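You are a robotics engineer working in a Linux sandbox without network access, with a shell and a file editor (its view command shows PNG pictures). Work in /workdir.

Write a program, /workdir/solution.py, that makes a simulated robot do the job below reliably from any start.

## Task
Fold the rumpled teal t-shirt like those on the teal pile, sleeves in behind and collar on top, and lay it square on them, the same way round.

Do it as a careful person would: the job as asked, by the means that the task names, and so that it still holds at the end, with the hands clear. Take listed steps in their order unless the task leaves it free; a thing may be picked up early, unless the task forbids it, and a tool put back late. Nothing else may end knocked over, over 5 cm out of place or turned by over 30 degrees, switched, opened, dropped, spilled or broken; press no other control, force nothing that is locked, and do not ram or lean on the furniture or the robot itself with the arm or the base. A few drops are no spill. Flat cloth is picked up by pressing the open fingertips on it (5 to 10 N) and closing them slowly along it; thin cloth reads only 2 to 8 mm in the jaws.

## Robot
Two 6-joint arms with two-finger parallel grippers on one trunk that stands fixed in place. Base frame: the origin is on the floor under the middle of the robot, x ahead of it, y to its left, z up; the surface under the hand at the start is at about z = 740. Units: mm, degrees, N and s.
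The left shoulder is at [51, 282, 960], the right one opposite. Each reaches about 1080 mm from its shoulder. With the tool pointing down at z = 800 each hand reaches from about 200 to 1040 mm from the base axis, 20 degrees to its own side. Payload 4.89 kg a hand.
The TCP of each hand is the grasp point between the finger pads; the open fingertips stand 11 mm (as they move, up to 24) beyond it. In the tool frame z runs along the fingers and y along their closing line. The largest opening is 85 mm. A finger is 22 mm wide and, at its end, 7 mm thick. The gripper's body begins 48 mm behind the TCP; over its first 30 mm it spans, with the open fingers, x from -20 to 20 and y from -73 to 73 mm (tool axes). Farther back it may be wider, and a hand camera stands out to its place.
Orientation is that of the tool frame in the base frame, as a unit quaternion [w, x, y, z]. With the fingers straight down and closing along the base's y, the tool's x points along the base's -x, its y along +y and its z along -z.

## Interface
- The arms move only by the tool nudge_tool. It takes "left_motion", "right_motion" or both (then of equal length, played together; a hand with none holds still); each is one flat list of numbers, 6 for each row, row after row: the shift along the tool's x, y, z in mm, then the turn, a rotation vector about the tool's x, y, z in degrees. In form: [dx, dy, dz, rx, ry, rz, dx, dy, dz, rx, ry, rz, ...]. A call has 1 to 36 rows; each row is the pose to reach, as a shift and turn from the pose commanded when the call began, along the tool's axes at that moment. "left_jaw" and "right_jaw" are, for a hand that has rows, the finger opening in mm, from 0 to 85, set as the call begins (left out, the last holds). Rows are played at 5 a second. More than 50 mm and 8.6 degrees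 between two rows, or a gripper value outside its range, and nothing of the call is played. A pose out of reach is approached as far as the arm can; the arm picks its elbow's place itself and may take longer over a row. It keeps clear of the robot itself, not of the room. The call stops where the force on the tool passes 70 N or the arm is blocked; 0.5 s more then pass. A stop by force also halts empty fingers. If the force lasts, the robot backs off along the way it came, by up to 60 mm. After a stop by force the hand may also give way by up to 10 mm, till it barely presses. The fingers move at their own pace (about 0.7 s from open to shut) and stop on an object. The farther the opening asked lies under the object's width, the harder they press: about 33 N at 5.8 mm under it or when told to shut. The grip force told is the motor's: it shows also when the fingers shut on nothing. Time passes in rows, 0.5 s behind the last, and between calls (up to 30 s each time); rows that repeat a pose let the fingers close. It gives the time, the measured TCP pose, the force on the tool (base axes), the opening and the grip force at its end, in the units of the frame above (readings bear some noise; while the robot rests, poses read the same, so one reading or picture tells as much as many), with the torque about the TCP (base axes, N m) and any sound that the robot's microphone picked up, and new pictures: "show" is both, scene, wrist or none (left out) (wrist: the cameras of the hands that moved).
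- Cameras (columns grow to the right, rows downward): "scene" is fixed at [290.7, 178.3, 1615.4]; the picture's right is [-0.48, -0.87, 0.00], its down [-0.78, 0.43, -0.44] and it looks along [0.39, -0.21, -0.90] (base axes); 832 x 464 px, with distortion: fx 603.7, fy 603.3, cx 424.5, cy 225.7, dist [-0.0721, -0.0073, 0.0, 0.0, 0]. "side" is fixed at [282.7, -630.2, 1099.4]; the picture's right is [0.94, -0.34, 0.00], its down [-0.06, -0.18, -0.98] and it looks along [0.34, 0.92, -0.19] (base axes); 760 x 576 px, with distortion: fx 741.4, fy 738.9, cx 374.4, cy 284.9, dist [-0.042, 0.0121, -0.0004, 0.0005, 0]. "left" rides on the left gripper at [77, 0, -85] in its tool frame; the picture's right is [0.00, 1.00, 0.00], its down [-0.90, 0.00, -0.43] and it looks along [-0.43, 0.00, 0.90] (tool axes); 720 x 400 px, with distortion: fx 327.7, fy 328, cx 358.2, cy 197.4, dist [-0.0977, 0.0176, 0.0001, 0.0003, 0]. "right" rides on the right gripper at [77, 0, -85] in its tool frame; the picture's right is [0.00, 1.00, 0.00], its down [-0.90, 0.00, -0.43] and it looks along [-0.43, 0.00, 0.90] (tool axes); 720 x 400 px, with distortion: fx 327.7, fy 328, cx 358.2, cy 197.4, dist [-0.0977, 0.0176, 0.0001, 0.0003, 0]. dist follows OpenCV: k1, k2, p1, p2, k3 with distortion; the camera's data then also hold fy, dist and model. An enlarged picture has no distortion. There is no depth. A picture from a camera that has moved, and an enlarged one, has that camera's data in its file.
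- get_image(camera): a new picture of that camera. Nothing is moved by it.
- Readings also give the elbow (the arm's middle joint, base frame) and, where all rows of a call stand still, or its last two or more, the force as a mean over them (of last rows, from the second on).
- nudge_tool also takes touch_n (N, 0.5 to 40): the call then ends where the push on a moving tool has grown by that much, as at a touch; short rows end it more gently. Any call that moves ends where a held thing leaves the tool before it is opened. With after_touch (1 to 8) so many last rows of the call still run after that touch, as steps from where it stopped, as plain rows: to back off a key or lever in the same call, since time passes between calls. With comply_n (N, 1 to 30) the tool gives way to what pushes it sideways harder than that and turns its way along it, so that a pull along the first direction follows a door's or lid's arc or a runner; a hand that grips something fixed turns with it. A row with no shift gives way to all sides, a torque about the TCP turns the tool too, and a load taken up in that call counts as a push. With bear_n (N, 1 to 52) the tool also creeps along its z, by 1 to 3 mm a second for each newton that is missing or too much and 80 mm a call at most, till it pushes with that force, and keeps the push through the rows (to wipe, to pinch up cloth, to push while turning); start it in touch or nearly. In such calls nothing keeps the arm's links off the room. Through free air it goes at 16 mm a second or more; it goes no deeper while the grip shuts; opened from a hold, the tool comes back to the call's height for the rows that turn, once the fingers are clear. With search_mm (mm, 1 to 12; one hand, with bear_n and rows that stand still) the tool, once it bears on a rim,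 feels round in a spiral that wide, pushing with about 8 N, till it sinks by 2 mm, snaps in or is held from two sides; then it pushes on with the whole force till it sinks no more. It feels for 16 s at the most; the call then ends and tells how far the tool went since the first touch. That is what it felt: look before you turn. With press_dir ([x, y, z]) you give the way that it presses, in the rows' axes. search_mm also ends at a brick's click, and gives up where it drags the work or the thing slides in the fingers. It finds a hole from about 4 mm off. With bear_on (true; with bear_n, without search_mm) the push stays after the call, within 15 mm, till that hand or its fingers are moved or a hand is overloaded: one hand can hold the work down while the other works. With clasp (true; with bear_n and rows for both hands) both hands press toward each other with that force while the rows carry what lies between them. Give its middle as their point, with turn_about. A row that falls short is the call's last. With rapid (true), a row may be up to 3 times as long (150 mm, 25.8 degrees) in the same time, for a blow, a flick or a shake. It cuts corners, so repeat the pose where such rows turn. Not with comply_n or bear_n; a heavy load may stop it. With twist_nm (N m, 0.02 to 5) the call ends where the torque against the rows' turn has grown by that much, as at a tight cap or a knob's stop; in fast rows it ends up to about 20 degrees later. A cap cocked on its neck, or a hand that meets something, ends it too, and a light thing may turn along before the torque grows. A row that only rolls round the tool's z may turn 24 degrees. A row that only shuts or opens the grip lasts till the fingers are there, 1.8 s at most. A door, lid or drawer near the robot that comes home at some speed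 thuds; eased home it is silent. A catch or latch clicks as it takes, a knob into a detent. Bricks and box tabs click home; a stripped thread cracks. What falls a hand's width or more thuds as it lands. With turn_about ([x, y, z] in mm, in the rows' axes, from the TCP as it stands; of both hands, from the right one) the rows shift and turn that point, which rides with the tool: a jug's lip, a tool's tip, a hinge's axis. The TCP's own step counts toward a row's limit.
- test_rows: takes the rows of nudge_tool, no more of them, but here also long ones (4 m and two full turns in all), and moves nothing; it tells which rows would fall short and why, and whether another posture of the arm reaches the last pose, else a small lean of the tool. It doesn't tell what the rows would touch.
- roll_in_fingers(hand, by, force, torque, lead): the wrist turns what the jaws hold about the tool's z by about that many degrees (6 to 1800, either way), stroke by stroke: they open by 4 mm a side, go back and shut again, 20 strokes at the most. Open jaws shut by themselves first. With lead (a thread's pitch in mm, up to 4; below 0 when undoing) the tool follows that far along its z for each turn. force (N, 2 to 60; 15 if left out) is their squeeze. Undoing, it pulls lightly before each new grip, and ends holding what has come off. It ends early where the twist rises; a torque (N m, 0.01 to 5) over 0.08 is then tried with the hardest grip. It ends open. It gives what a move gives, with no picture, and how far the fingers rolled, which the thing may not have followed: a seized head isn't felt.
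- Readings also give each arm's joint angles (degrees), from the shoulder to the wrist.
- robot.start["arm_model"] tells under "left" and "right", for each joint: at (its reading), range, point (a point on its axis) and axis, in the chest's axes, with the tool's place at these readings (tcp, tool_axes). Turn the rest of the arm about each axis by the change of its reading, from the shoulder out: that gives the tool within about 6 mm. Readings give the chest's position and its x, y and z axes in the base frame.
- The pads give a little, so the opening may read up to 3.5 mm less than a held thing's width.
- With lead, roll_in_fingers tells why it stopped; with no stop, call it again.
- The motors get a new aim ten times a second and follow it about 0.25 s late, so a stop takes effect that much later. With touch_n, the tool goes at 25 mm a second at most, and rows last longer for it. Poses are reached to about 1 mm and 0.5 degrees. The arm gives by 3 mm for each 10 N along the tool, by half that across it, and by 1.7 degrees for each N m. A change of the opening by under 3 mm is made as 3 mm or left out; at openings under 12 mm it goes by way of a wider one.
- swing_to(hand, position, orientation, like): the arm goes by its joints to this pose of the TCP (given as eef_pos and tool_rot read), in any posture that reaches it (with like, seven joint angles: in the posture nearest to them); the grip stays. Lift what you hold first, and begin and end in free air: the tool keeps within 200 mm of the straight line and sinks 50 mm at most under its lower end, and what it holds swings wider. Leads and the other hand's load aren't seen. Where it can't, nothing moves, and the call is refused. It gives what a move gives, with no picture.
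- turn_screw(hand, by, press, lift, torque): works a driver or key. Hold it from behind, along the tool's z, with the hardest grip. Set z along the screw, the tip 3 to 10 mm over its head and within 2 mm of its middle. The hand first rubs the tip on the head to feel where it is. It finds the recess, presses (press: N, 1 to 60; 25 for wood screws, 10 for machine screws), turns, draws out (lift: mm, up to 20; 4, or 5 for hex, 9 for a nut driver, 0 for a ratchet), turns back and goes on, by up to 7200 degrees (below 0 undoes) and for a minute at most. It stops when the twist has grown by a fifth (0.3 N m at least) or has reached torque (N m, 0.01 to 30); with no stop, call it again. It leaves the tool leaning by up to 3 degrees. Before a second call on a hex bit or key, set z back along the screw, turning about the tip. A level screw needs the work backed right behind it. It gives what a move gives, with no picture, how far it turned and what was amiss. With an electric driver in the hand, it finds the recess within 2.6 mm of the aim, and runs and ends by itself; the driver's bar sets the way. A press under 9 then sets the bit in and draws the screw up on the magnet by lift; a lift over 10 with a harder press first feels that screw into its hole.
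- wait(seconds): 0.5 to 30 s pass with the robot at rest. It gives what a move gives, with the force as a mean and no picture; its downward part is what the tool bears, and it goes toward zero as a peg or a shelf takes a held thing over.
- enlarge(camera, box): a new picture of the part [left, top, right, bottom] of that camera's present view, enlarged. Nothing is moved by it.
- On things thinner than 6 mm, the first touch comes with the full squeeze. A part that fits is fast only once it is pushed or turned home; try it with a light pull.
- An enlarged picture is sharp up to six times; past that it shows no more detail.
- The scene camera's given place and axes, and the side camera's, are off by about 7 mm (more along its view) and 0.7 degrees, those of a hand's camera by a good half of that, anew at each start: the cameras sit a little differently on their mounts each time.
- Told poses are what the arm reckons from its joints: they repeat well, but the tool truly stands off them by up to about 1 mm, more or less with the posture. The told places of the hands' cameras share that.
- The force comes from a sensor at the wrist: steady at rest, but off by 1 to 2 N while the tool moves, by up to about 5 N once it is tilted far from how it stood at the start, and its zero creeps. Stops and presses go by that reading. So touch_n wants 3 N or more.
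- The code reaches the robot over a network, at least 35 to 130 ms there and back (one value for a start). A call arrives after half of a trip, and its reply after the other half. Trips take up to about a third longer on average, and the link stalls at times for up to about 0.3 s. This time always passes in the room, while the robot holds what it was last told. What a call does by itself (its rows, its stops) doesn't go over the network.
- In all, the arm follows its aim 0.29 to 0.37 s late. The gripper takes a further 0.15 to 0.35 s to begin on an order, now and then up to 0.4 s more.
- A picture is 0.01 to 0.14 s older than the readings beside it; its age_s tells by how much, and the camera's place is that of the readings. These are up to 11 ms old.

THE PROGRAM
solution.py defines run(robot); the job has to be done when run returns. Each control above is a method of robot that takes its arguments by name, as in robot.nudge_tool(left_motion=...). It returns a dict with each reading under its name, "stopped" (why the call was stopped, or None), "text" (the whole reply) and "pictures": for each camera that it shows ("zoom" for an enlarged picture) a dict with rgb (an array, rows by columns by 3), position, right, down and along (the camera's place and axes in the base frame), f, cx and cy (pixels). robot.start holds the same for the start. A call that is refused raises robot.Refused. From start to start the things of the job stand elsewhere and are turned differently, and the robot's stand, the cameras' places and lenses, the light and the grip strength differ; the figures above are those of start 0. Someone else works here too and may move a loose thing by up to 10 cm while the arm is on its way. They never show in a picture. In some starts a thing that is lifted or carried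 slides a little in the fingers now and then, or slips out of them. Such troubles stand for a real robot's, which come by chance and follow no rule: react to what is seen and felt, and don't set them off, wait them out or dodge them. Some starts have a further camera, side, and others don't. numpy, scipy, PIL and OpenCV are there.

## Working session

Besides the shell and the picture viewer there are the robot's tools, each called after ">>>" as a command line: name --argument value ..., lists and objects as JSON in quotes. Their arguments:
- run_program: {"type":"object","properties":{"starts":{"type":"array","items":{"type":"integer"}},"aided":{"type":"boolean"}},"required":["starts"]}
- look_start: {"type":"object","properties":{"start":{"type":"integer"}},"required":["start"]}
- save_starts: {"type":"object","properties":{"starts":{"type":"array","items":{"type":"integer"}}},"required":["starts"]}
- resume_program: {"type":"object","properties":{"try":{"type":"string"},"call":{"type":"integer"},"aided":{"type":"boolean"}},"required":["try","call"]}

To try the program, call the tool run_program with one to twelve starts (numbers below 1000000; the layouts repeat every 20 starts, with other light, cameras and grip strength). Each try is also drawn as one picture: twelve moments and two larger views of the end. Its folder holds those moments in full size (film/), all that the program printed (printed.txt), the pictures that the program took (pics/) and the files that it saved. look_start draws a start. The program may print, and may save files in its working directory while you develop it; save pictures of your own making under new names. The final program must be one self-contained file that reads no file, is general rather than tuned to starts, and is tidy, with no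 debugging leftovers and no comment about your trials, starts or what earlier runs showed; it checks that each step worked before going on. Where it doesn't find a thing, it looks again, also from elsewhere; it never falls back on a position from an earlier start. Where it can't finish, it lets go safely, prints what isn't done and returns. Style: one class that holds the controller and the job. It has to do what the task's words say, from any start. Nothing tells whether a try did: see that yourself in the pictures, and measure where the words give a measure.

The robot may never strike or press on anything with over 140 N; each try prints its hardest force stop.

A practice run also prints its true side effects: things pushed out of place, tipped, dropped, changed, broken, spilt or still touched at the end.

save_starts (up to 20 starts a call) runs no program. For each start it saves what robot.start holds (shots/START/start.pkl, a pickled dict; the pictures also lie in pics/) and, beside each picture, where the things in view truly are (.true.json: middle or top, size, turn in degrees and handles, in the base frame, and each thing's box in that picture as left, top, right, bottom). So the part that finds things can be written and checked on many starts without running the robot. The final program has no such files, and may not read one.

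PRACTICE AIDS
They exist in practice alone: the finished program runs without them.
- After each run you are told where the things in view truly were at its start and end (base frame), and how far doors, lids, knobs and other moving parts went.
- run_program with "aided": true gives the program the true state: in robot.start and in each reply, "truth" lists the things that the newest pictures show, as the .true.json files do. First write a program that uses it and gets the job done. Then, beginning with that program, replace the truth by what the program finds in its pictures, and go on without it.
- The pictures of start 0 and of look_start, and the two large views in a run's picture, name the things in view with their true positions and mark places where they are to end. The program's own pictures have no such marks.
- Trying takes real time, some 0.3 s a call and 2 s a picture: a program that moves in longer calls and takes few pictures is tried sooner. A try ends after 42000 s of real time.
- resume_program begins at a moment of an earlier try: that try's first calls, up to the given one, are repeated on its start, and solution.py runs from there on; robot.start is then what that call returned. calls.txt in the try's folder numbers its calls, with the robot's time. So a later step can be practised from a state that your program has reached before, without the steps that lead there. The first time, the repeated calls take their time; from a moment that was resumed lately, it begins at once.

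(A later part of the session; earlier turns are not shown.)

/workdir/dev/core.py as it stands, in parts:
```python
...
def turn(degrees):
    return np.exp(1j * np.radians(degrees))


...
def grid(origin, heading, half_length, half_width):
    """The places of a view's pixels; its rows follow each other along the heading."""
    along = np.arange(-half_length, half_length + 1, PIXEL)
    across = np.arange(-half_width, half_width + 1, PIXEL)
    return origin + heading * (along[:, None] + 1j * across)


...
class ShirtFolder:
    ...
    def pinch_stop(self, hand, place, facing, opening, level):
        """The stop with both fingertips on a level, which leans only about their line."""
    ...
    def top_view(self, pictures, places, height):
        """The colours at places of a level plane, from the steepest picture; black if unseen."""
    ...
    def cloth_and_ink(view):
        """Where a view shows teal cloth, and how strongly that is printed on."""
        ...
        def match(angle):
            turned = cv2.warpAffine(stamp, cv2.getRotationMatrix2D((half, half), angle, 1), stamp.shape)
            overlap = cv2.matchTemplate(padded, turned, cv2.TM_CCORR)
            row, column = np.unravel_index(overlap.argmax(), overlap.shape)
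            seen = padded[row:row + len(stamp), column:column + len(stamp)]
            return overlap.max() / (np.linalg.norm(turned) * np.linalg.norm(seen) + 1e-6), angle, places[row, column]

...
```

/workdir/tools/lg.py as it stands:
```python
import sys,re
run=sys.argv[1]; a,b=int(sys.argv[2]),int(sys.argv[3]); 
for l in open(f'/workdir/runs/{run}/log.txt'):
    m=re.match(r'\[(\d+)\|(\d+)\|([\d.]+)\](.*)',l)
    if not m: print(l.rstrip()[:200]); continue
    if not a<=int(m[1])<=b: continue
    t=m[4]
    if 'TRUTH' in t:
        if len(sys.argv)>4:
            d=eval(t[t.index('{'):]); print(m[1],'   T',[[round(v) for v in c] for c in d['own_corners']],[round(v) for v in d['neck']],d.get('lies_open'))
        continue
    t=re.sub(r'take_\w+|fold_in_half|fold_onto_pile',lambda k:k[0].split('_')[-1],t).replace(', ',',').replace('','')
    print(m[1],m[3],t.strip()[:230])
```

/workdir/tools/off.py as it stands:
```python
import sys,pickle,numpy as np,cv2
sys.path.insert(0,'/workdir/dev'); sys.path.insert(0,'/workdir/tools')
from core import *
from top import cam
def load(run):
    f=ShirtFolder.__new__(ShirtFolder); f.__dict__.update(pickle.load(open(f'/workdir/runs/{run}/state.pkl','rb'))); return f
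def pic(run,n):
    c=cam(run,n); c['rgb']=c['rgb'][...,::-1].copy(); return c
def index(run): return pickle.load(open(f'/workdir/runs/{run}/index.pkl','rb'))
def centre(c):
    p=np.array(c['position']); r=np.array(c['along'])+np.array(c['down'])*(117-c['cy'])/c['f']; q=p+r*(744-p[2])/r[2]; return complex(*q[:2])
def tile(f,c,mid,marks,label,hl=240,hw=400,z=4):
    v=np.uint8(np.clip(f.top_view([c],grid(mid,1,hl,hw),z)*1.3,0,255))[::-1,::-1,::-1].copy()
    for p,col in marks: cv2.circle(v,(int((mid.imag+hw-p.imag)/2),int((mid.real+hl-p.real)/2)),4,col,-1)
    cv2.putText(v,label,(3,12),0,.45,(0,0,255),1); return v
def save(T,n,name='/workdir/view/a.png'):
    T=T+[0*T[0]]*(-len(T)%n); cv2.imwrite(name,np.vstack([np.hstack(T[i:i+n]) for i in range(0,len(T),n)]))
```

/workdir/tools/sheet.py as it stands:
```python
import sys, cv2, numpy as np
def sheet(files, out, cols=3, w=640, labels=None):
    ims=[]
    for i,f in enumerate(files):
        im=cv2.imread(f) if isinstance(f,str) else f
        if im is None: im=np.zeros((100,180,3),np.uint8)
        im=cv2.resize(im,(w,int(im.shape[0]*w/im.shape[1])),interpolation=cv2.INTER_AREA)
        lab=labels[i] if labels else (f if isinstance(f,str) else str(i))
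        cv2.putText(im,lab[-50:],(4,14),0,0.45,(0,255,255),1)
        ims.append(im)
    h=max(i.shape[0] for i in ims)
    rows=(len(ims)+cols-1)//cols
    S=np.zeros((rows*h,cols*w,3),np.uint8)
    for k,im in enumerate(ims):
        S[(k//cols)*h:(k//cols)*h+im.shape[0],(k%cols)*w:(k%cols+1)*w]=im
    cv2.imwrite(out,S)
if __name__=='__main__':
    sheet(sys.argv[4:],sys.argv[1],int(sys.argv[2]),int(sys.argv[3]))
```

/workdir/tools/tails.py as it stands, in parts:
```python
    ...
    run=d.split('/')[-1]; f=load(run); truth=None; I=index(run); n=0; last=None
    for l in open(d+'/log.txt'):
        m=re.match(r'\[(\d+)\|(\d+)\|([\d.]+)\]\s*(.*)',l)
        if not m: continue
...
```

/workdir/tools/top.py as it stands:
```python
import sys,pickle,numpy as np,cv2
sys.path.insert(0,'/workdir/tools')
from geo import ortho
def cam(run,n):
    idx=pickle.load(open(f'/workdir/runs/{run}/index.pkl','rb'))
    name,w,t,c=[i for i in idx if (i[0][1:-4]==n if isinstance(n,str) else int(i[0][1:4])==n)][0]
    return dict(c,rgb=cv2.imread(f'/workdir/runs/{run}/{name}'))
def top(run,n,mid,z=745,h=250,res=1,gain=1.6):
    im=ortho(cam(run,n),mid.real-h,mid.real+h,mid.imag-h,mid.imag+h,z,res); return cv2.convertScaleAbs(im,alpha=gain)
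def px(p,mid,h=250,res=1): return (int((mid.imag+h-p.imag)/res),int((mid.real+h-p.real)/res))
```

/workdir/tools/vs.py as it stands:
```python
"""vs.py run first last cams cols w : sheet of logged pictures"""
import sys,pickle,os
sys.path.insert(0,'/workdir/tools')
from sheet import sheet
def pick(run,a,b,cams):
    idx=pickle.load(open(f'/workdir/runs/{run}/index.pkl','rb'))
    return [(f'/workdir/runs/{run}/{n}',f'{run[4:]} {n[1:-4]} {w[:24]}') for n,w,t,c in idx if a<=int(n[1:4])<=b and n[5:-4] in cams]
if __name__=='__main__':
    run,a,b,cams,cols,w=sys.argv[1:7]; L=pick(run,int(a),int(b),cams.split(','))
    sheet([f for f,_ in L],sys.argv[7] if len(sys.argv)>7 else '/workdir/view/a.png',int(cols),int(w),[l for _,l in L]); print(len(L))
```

View /workdir/view/a.png

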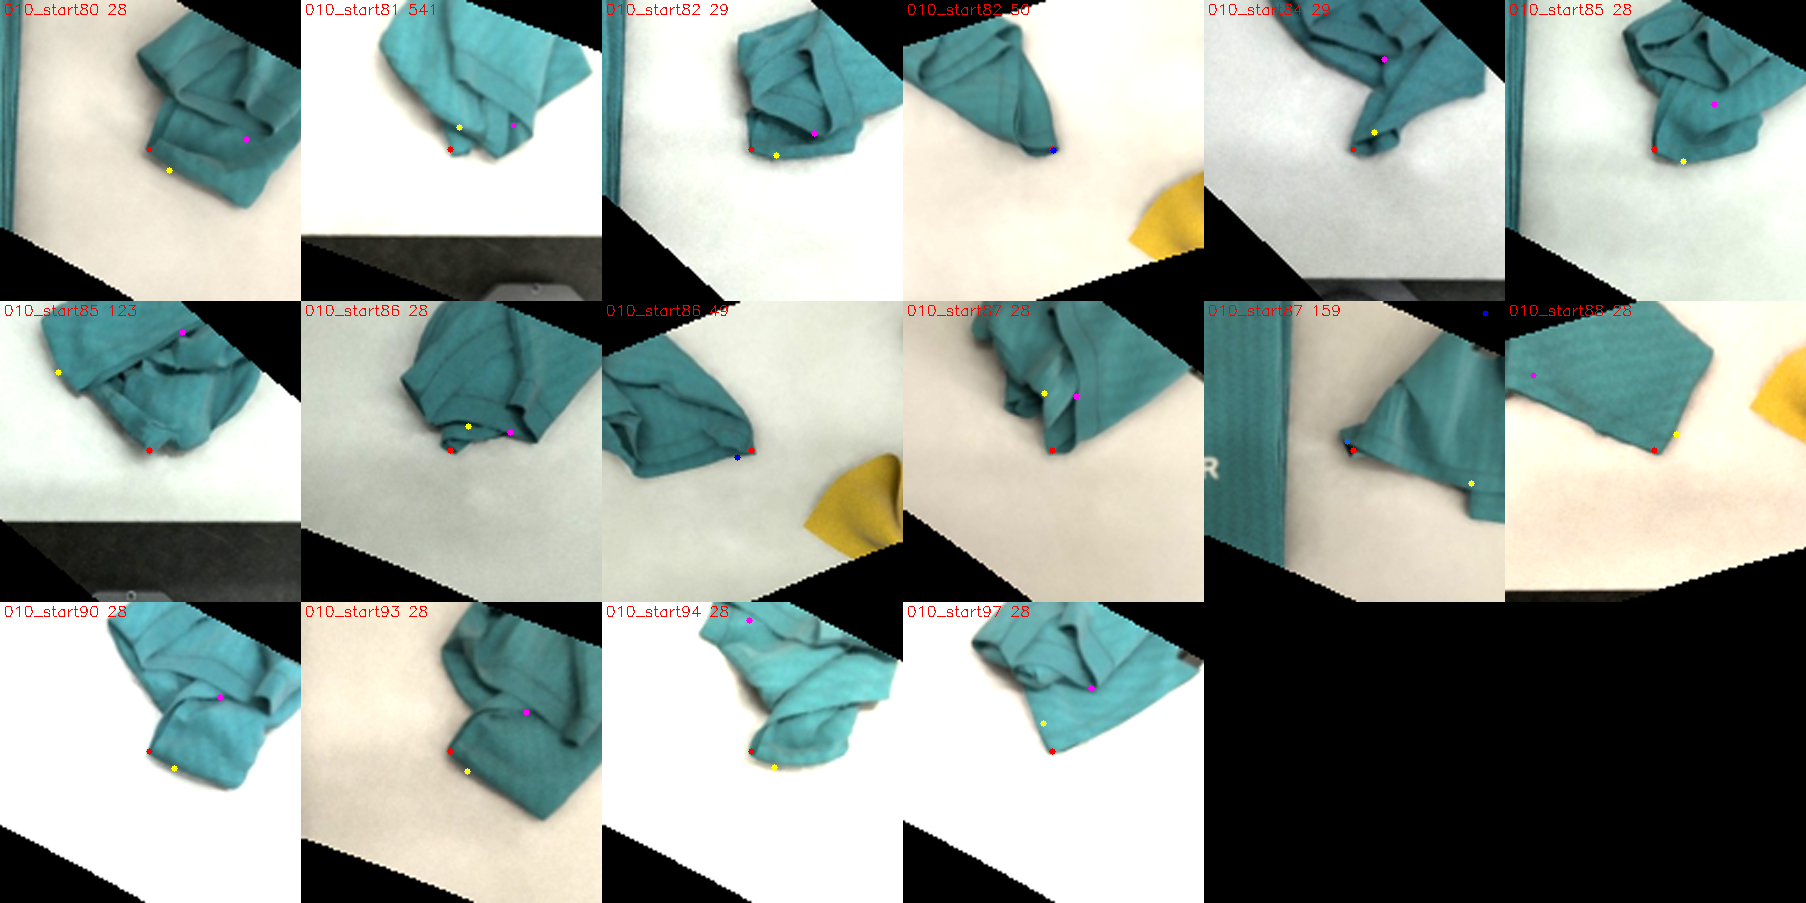

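```bash
cd /workdir; python3 - <<'E'
import sys; sys.path.insert(0,'tools')
from vs import pick
from sheet import sheet
import pickle,glob
F=[];Lb=[]
for d in sorted(glob.glob('runs/010_*')):
    run=d[5:]; idx=pickle.load(open(d+'/index.pkl','rb'))
    L=[n for n,w,t,c in idx if w=='fold_onto_pile' and 'side' in n]
    for n in L[:(4 if run[-2:]=='80' else 1)]: F.append(d+'/'+n); Lb.append(run+n)
sheet(F,'view/a.png',4,470,Lb); print(len(F))
E
python3 tools/lg.py 010_start80 101 117 T | cut -c1-150
```

```text
15
101 156.5 pile/pinch L[637,104,823] F[0,0,0] w80.8 R[882,-50,825] F[0,0,0] w80.3
102 158.5 pile/pinch L[638,103,755] F[0,0,6] w80.3 R[882,-48,758] F[0,1,11] w81.9
103 161.8 pile/pinch/shift L[639,103,766] F[1,-2,27] w4.5 R[884,-48,770] F[0,1,29] w7.7
103    T [[502, -175, 742], [709, 100, 742], [790, 62, 754], [680, -215, 745]] [577, 27, 742] 0.4
104 166.8 pile L[775,250,1279] F[0,0,-1] w4.0 R[487,260,1275] F[0,0,-1] w6.4
104    T [[587, 278, 834], [516, 239, 1018], [677, 246, 1084], [667, 323, 815]] [780, 237, 1152] 0.12
105    T [[587, 279, 835], [516, 238, 1018], [677, 246, 1084], [667, 327, 816]] [780, 238, 1152] 0.12
106    T [[587, 279, 834], [517, 238, 1018], [677, 245, 1084], [666, 328, 816]] [780, 238, 1152] 0.12
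107 169.8 pile L[770,450,1148] F[0,0,0] w4.0 R[482,450,1149] F[0,-1,-1] w6.4
107    T [[568, 342, 800], [511, 419, 893], [664, 451, 947], [643, 343, 796]] [774, 450, 1023] 0.14
109    T [[568, 342, 800], [510, 420, 893], [664, 450, 947], [643, 343, 796]] [773, 449, 1023] 0.14
110 171.4 pile L[769,494,1020] F[0,0,0] w4.0 R[481,493,1018] F[-1,0,-1] w6.4
110    T [[566, 343, 802], [522, 478, 812], [666, 488, 818], [643, 344, 795]] [772, 503, 897] 0.18
111    T [[566, 343, 802], [522, 478, 813], [666, 492, 817], [643, 344, 795]] [772, 501, 897] 0.18
112    T [[566, 343, 802], [522, 479, 813], [666, 499, 817], [643, 344, 795]] [772, 500, 897] 0.18
113 174.7 pile L[770,261,820] F[1,0,0] w4.0 R[483,260,821] F[0,1,1] w6.4
113    T [[561, 330, 791], [524, 460, 798], [675, 449, 790], [644, 338, 788]] [773, 379, 781] 0.27
116 176.7 pile/release L[771,221,876] F[1,0,0] w34.7 R[483,220,877] F[-1,0,0] w35.5
116    T [[561, 331, 791], [524, 461, 798], [675, 450, 790], [644, 339, 788]] [772, 381, 781] 0.28
117 180.1 look L[579,383,1275] F[0,0,0] w34.7 R[390,-489,1161] F[1,0,0] w35.5
```

View /workdir/view/a.png

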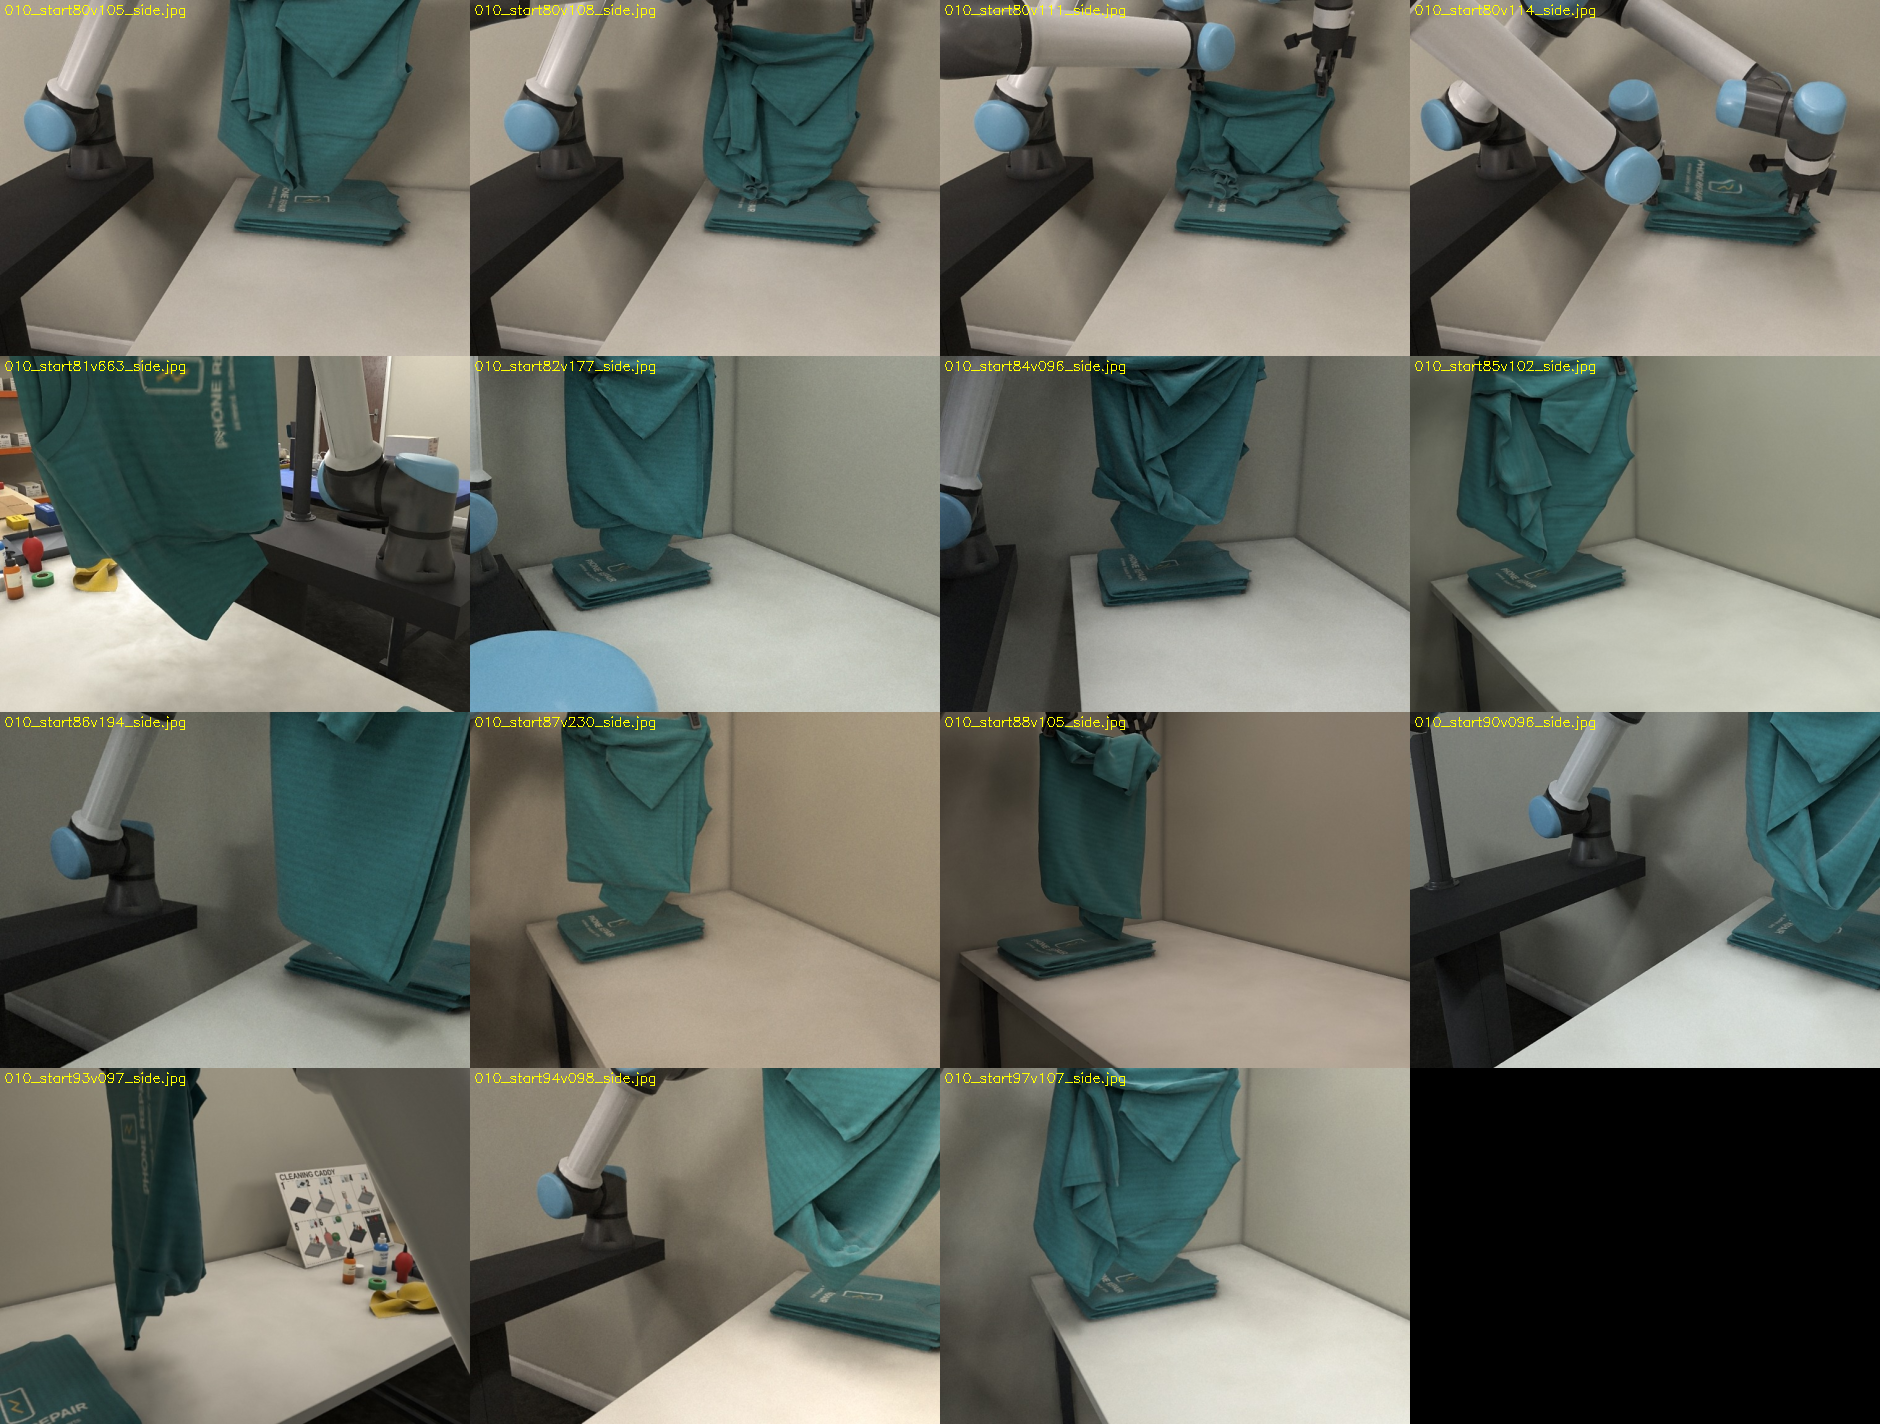

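```bash
cd /workdir; python3 - <<'E'
import sys; sys.path.insert(0,'tools')
from sheet import sheet
import pickle,glob,cv2
F=[];Lb=[]
for r in ('82','87','84'):
    d='runs/010_start'+r; idx=pickle.load(open(d+'/index.pkl','rb'))
    L=[n for n,w,t,c in idx if 'left' in n][-2:]
    for n in L: F.append(cv2.convertScaleAbs(cv2.imread(d+'/'+n)[:300,160:560],alpha=1.3)); Lb.append(r+n)
    n=[n for n,w,t,c in idx if 'side' in n][-1]; F.append(cv2.imread(d+'/'+n)[250:550,50:450]); Lb.append(r+n)
sheet(F,'view/a.png',3,600,Lb)
E
```

```text
(no output)
```

View /workdir/view/a.png

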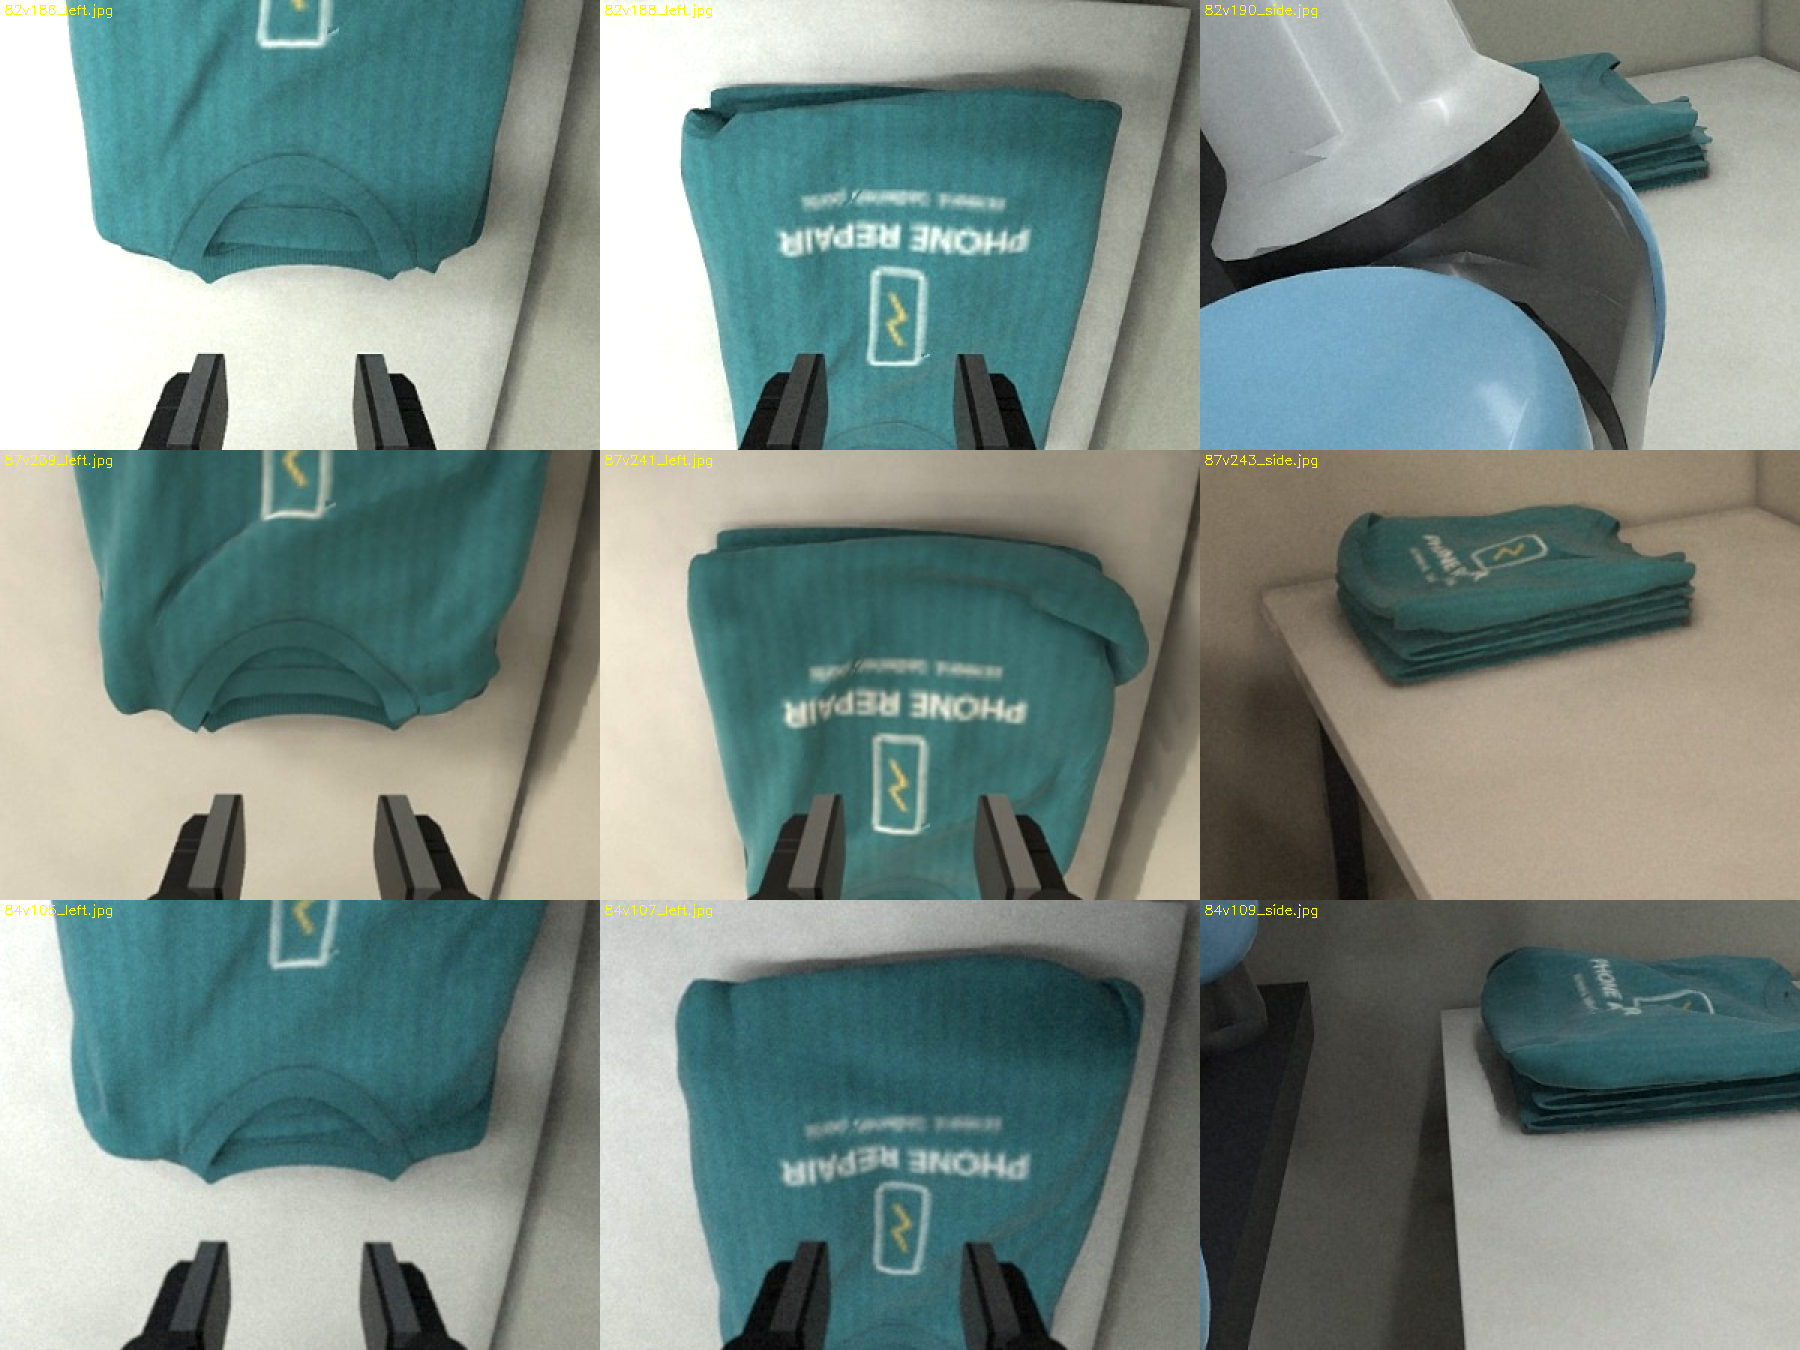

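```bash
cd /workdir; cat > tools/extent.py <<'E'
"""extent.py runs : true extents from the boxes in the last straight view"""
import sys,glob,pickle,numpy as np,cv2
for d in sorted(sum((glob.glob('/workdir/runs/'+a) for a in sys.argv[1:]),[])):
    st,calls=pickle.load(open(d+'/calls.pkl','rb'))
    L=[o for n,k,o in calls if n=='get_image' and o.get('truth') and k['camera']=='left']
    if len(L)<3: continue
    o=L[-3]; c=o['pictures']['left']; out=[]
    P=[t for t in o['truth'] if t['name'].startswith('folded')]
    if not P: continue
    P=max(P,key=lambda t:t['centre'][2]); m=complex(*P['centre'][:2]); h=np.exp(1j*np.radians(P['yaw']+90))
    def back(u,v,z):
        K=np.array([[c['f'],0,c['cx']],[0,c['fy'],c['cy']],[0,0,1]]); x,y=cv2.undistortPoints(np.array([[[u,v]]],float),K,np.array(c['dist'],float))[0,0]
        r=np.array(c['along'])+x*np.array(c['right'])+y*np.array(c['down']); p=np.array(c['position']); q=p+r*(z-p[2])/r[2]; return (complex(*q[:2])-m)/h
    for t,z in [(t,798) for t in o['truth'] if t['name']=='teal t-shirt']+[(P,772)]:
        b=t['box']; b=b['left'] if isinstance(b,dict) else b
        u=(b[0]+b[2])/2; a0,a1=back(u,b[1],z).real,back(u,b[3],z).real; v=b[1]+.8*(b[3]-b[1]); w0,w1=back(b[0],v,z).imag,back(b[2],v,z).imag
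        out.append('along %.0f..%.0f (%.0f) across %.0f..%.0f'%(a0,a1,abs(a1-a0),w0,w1)+(' top %s neck %s'%(t.get('top_z'),np.round((complex(*t['neck'][:2])-m)/h)) if 'neck' in t else ''))
    print(d[14:],' | pile '.join(out))
E
python3 tools/extent.py '010_*'
```

```text
(no output)
```

```bash
cd /workdir; python3 - <<'E'
import pickle
st,calls=pickle.load(open('runs/010_start82/calls.pkl','rb'))
for n,k,o in calls[-6:]:
    print(n,list(k),list(o.get('pictures') or {}),[(t['name'],t.get('box')) for t in o.get('truth') or []][:4])
E
```

```text
nudge_tool ['rapid', 'left_motion', 'right_motion'] [] [('teal t-shirt', None), ('red dust blower', None), ('yellow cloth', None), ('orange remover bottle', None)]
get_image ['camera'] ['left'] [('teal t-shirt', None), ('red dust blower', None), ('yellow cloth', None), ('orange remover bottle', None)]
nudge_tool ['rapid', 'left_motion', 'right_motion'] [] [('teal t-shirt', None), ('folded teal t-shirt', None), ('folded teal t-shirt', None), ('red dust blower', None)]
get_image ['camera'] ['left'] [('teal t-shirt', None), ('folded teal t-shirt', None), ('folded teal t-shirt', None), ('red dust blower', None)]
nudge_tool ['rapid', 'left_motion', 'right_motion'] [] [('teal t-shirt', None), ('folded teal t-shirt', None), ('folded teal t-shirt', None), ('red dust blower', None)]
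get_image ['camera'] ['left'] [('teal t-shirt', None), ('folded teal t-shirt', None), ('folded teal t-shirt', None), ('red dust blower', None)]
```

```bash
cd /workdir; cat > /tmp/sc.py <<'E'
import sys,glob,re
sys.path.insert(0,'/workdir/tools')
from off import *
import core
core.FINGER_ROW=460
def C(s): return complex(s.strip('()'))
T=[]
for d in sorted(glob.glob('/workdir/runs/010_*')):
    run=d.split('/')[-1]; f=load(run); I=index(run); span=0
    ev=[]
    for l in open(d+'/log.txt'):
        m=re.match(r'\[(\d+)\|(\d+)\|([\d.]+)\]\s*(.*)',l)
        if not m: continue
        w=m[4].split()
        if w[0]=='plan': plan=(C(w[1]),turn(float(w[2])))
        if w[0]=='TAUT' and 430<float(w[1])<560: ev.append((int(m[1]),plan,w[1]))
    for n,(o,h),sp in ev:
        L=[i for i in I if 'scene' in i[0] and int(i[0][1:4])>n+2]
        c=pic(run,L[0][0][1:-4]); start=max(-130,330-o.real)
        v=f.top_view([c],grid(o+(start+210)*h,h,160,160),4); cloth,ink=f.cloth_and_ink(v); a=ink.sum()*4
        v=np.uint8(np.clip(v,0,255))[::-1,::-1,::-1].copy(); v[ink[::-1,::-1]>.3]=(0,0,255); v=cv2.resize(v,None,fx=1.5,fy=1.5)
        cv2.putText(v,'%s T%s %d c%.2f'%(run[-2:],sp,a,cloth.mean()),(3,14),0,.5,(0,255,255),1); T.append(v)
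save(T,8)
f=load('010_start80')
for r in range(900,1100,10):
    try: f.pinch_stop('left',f.shoulder['left']+r,1,40,0)
    except RuntimeError: print('pinch fails at',r); break
E
python3 /tmp/sc.py
```

```text
pinch fails at 1020
```

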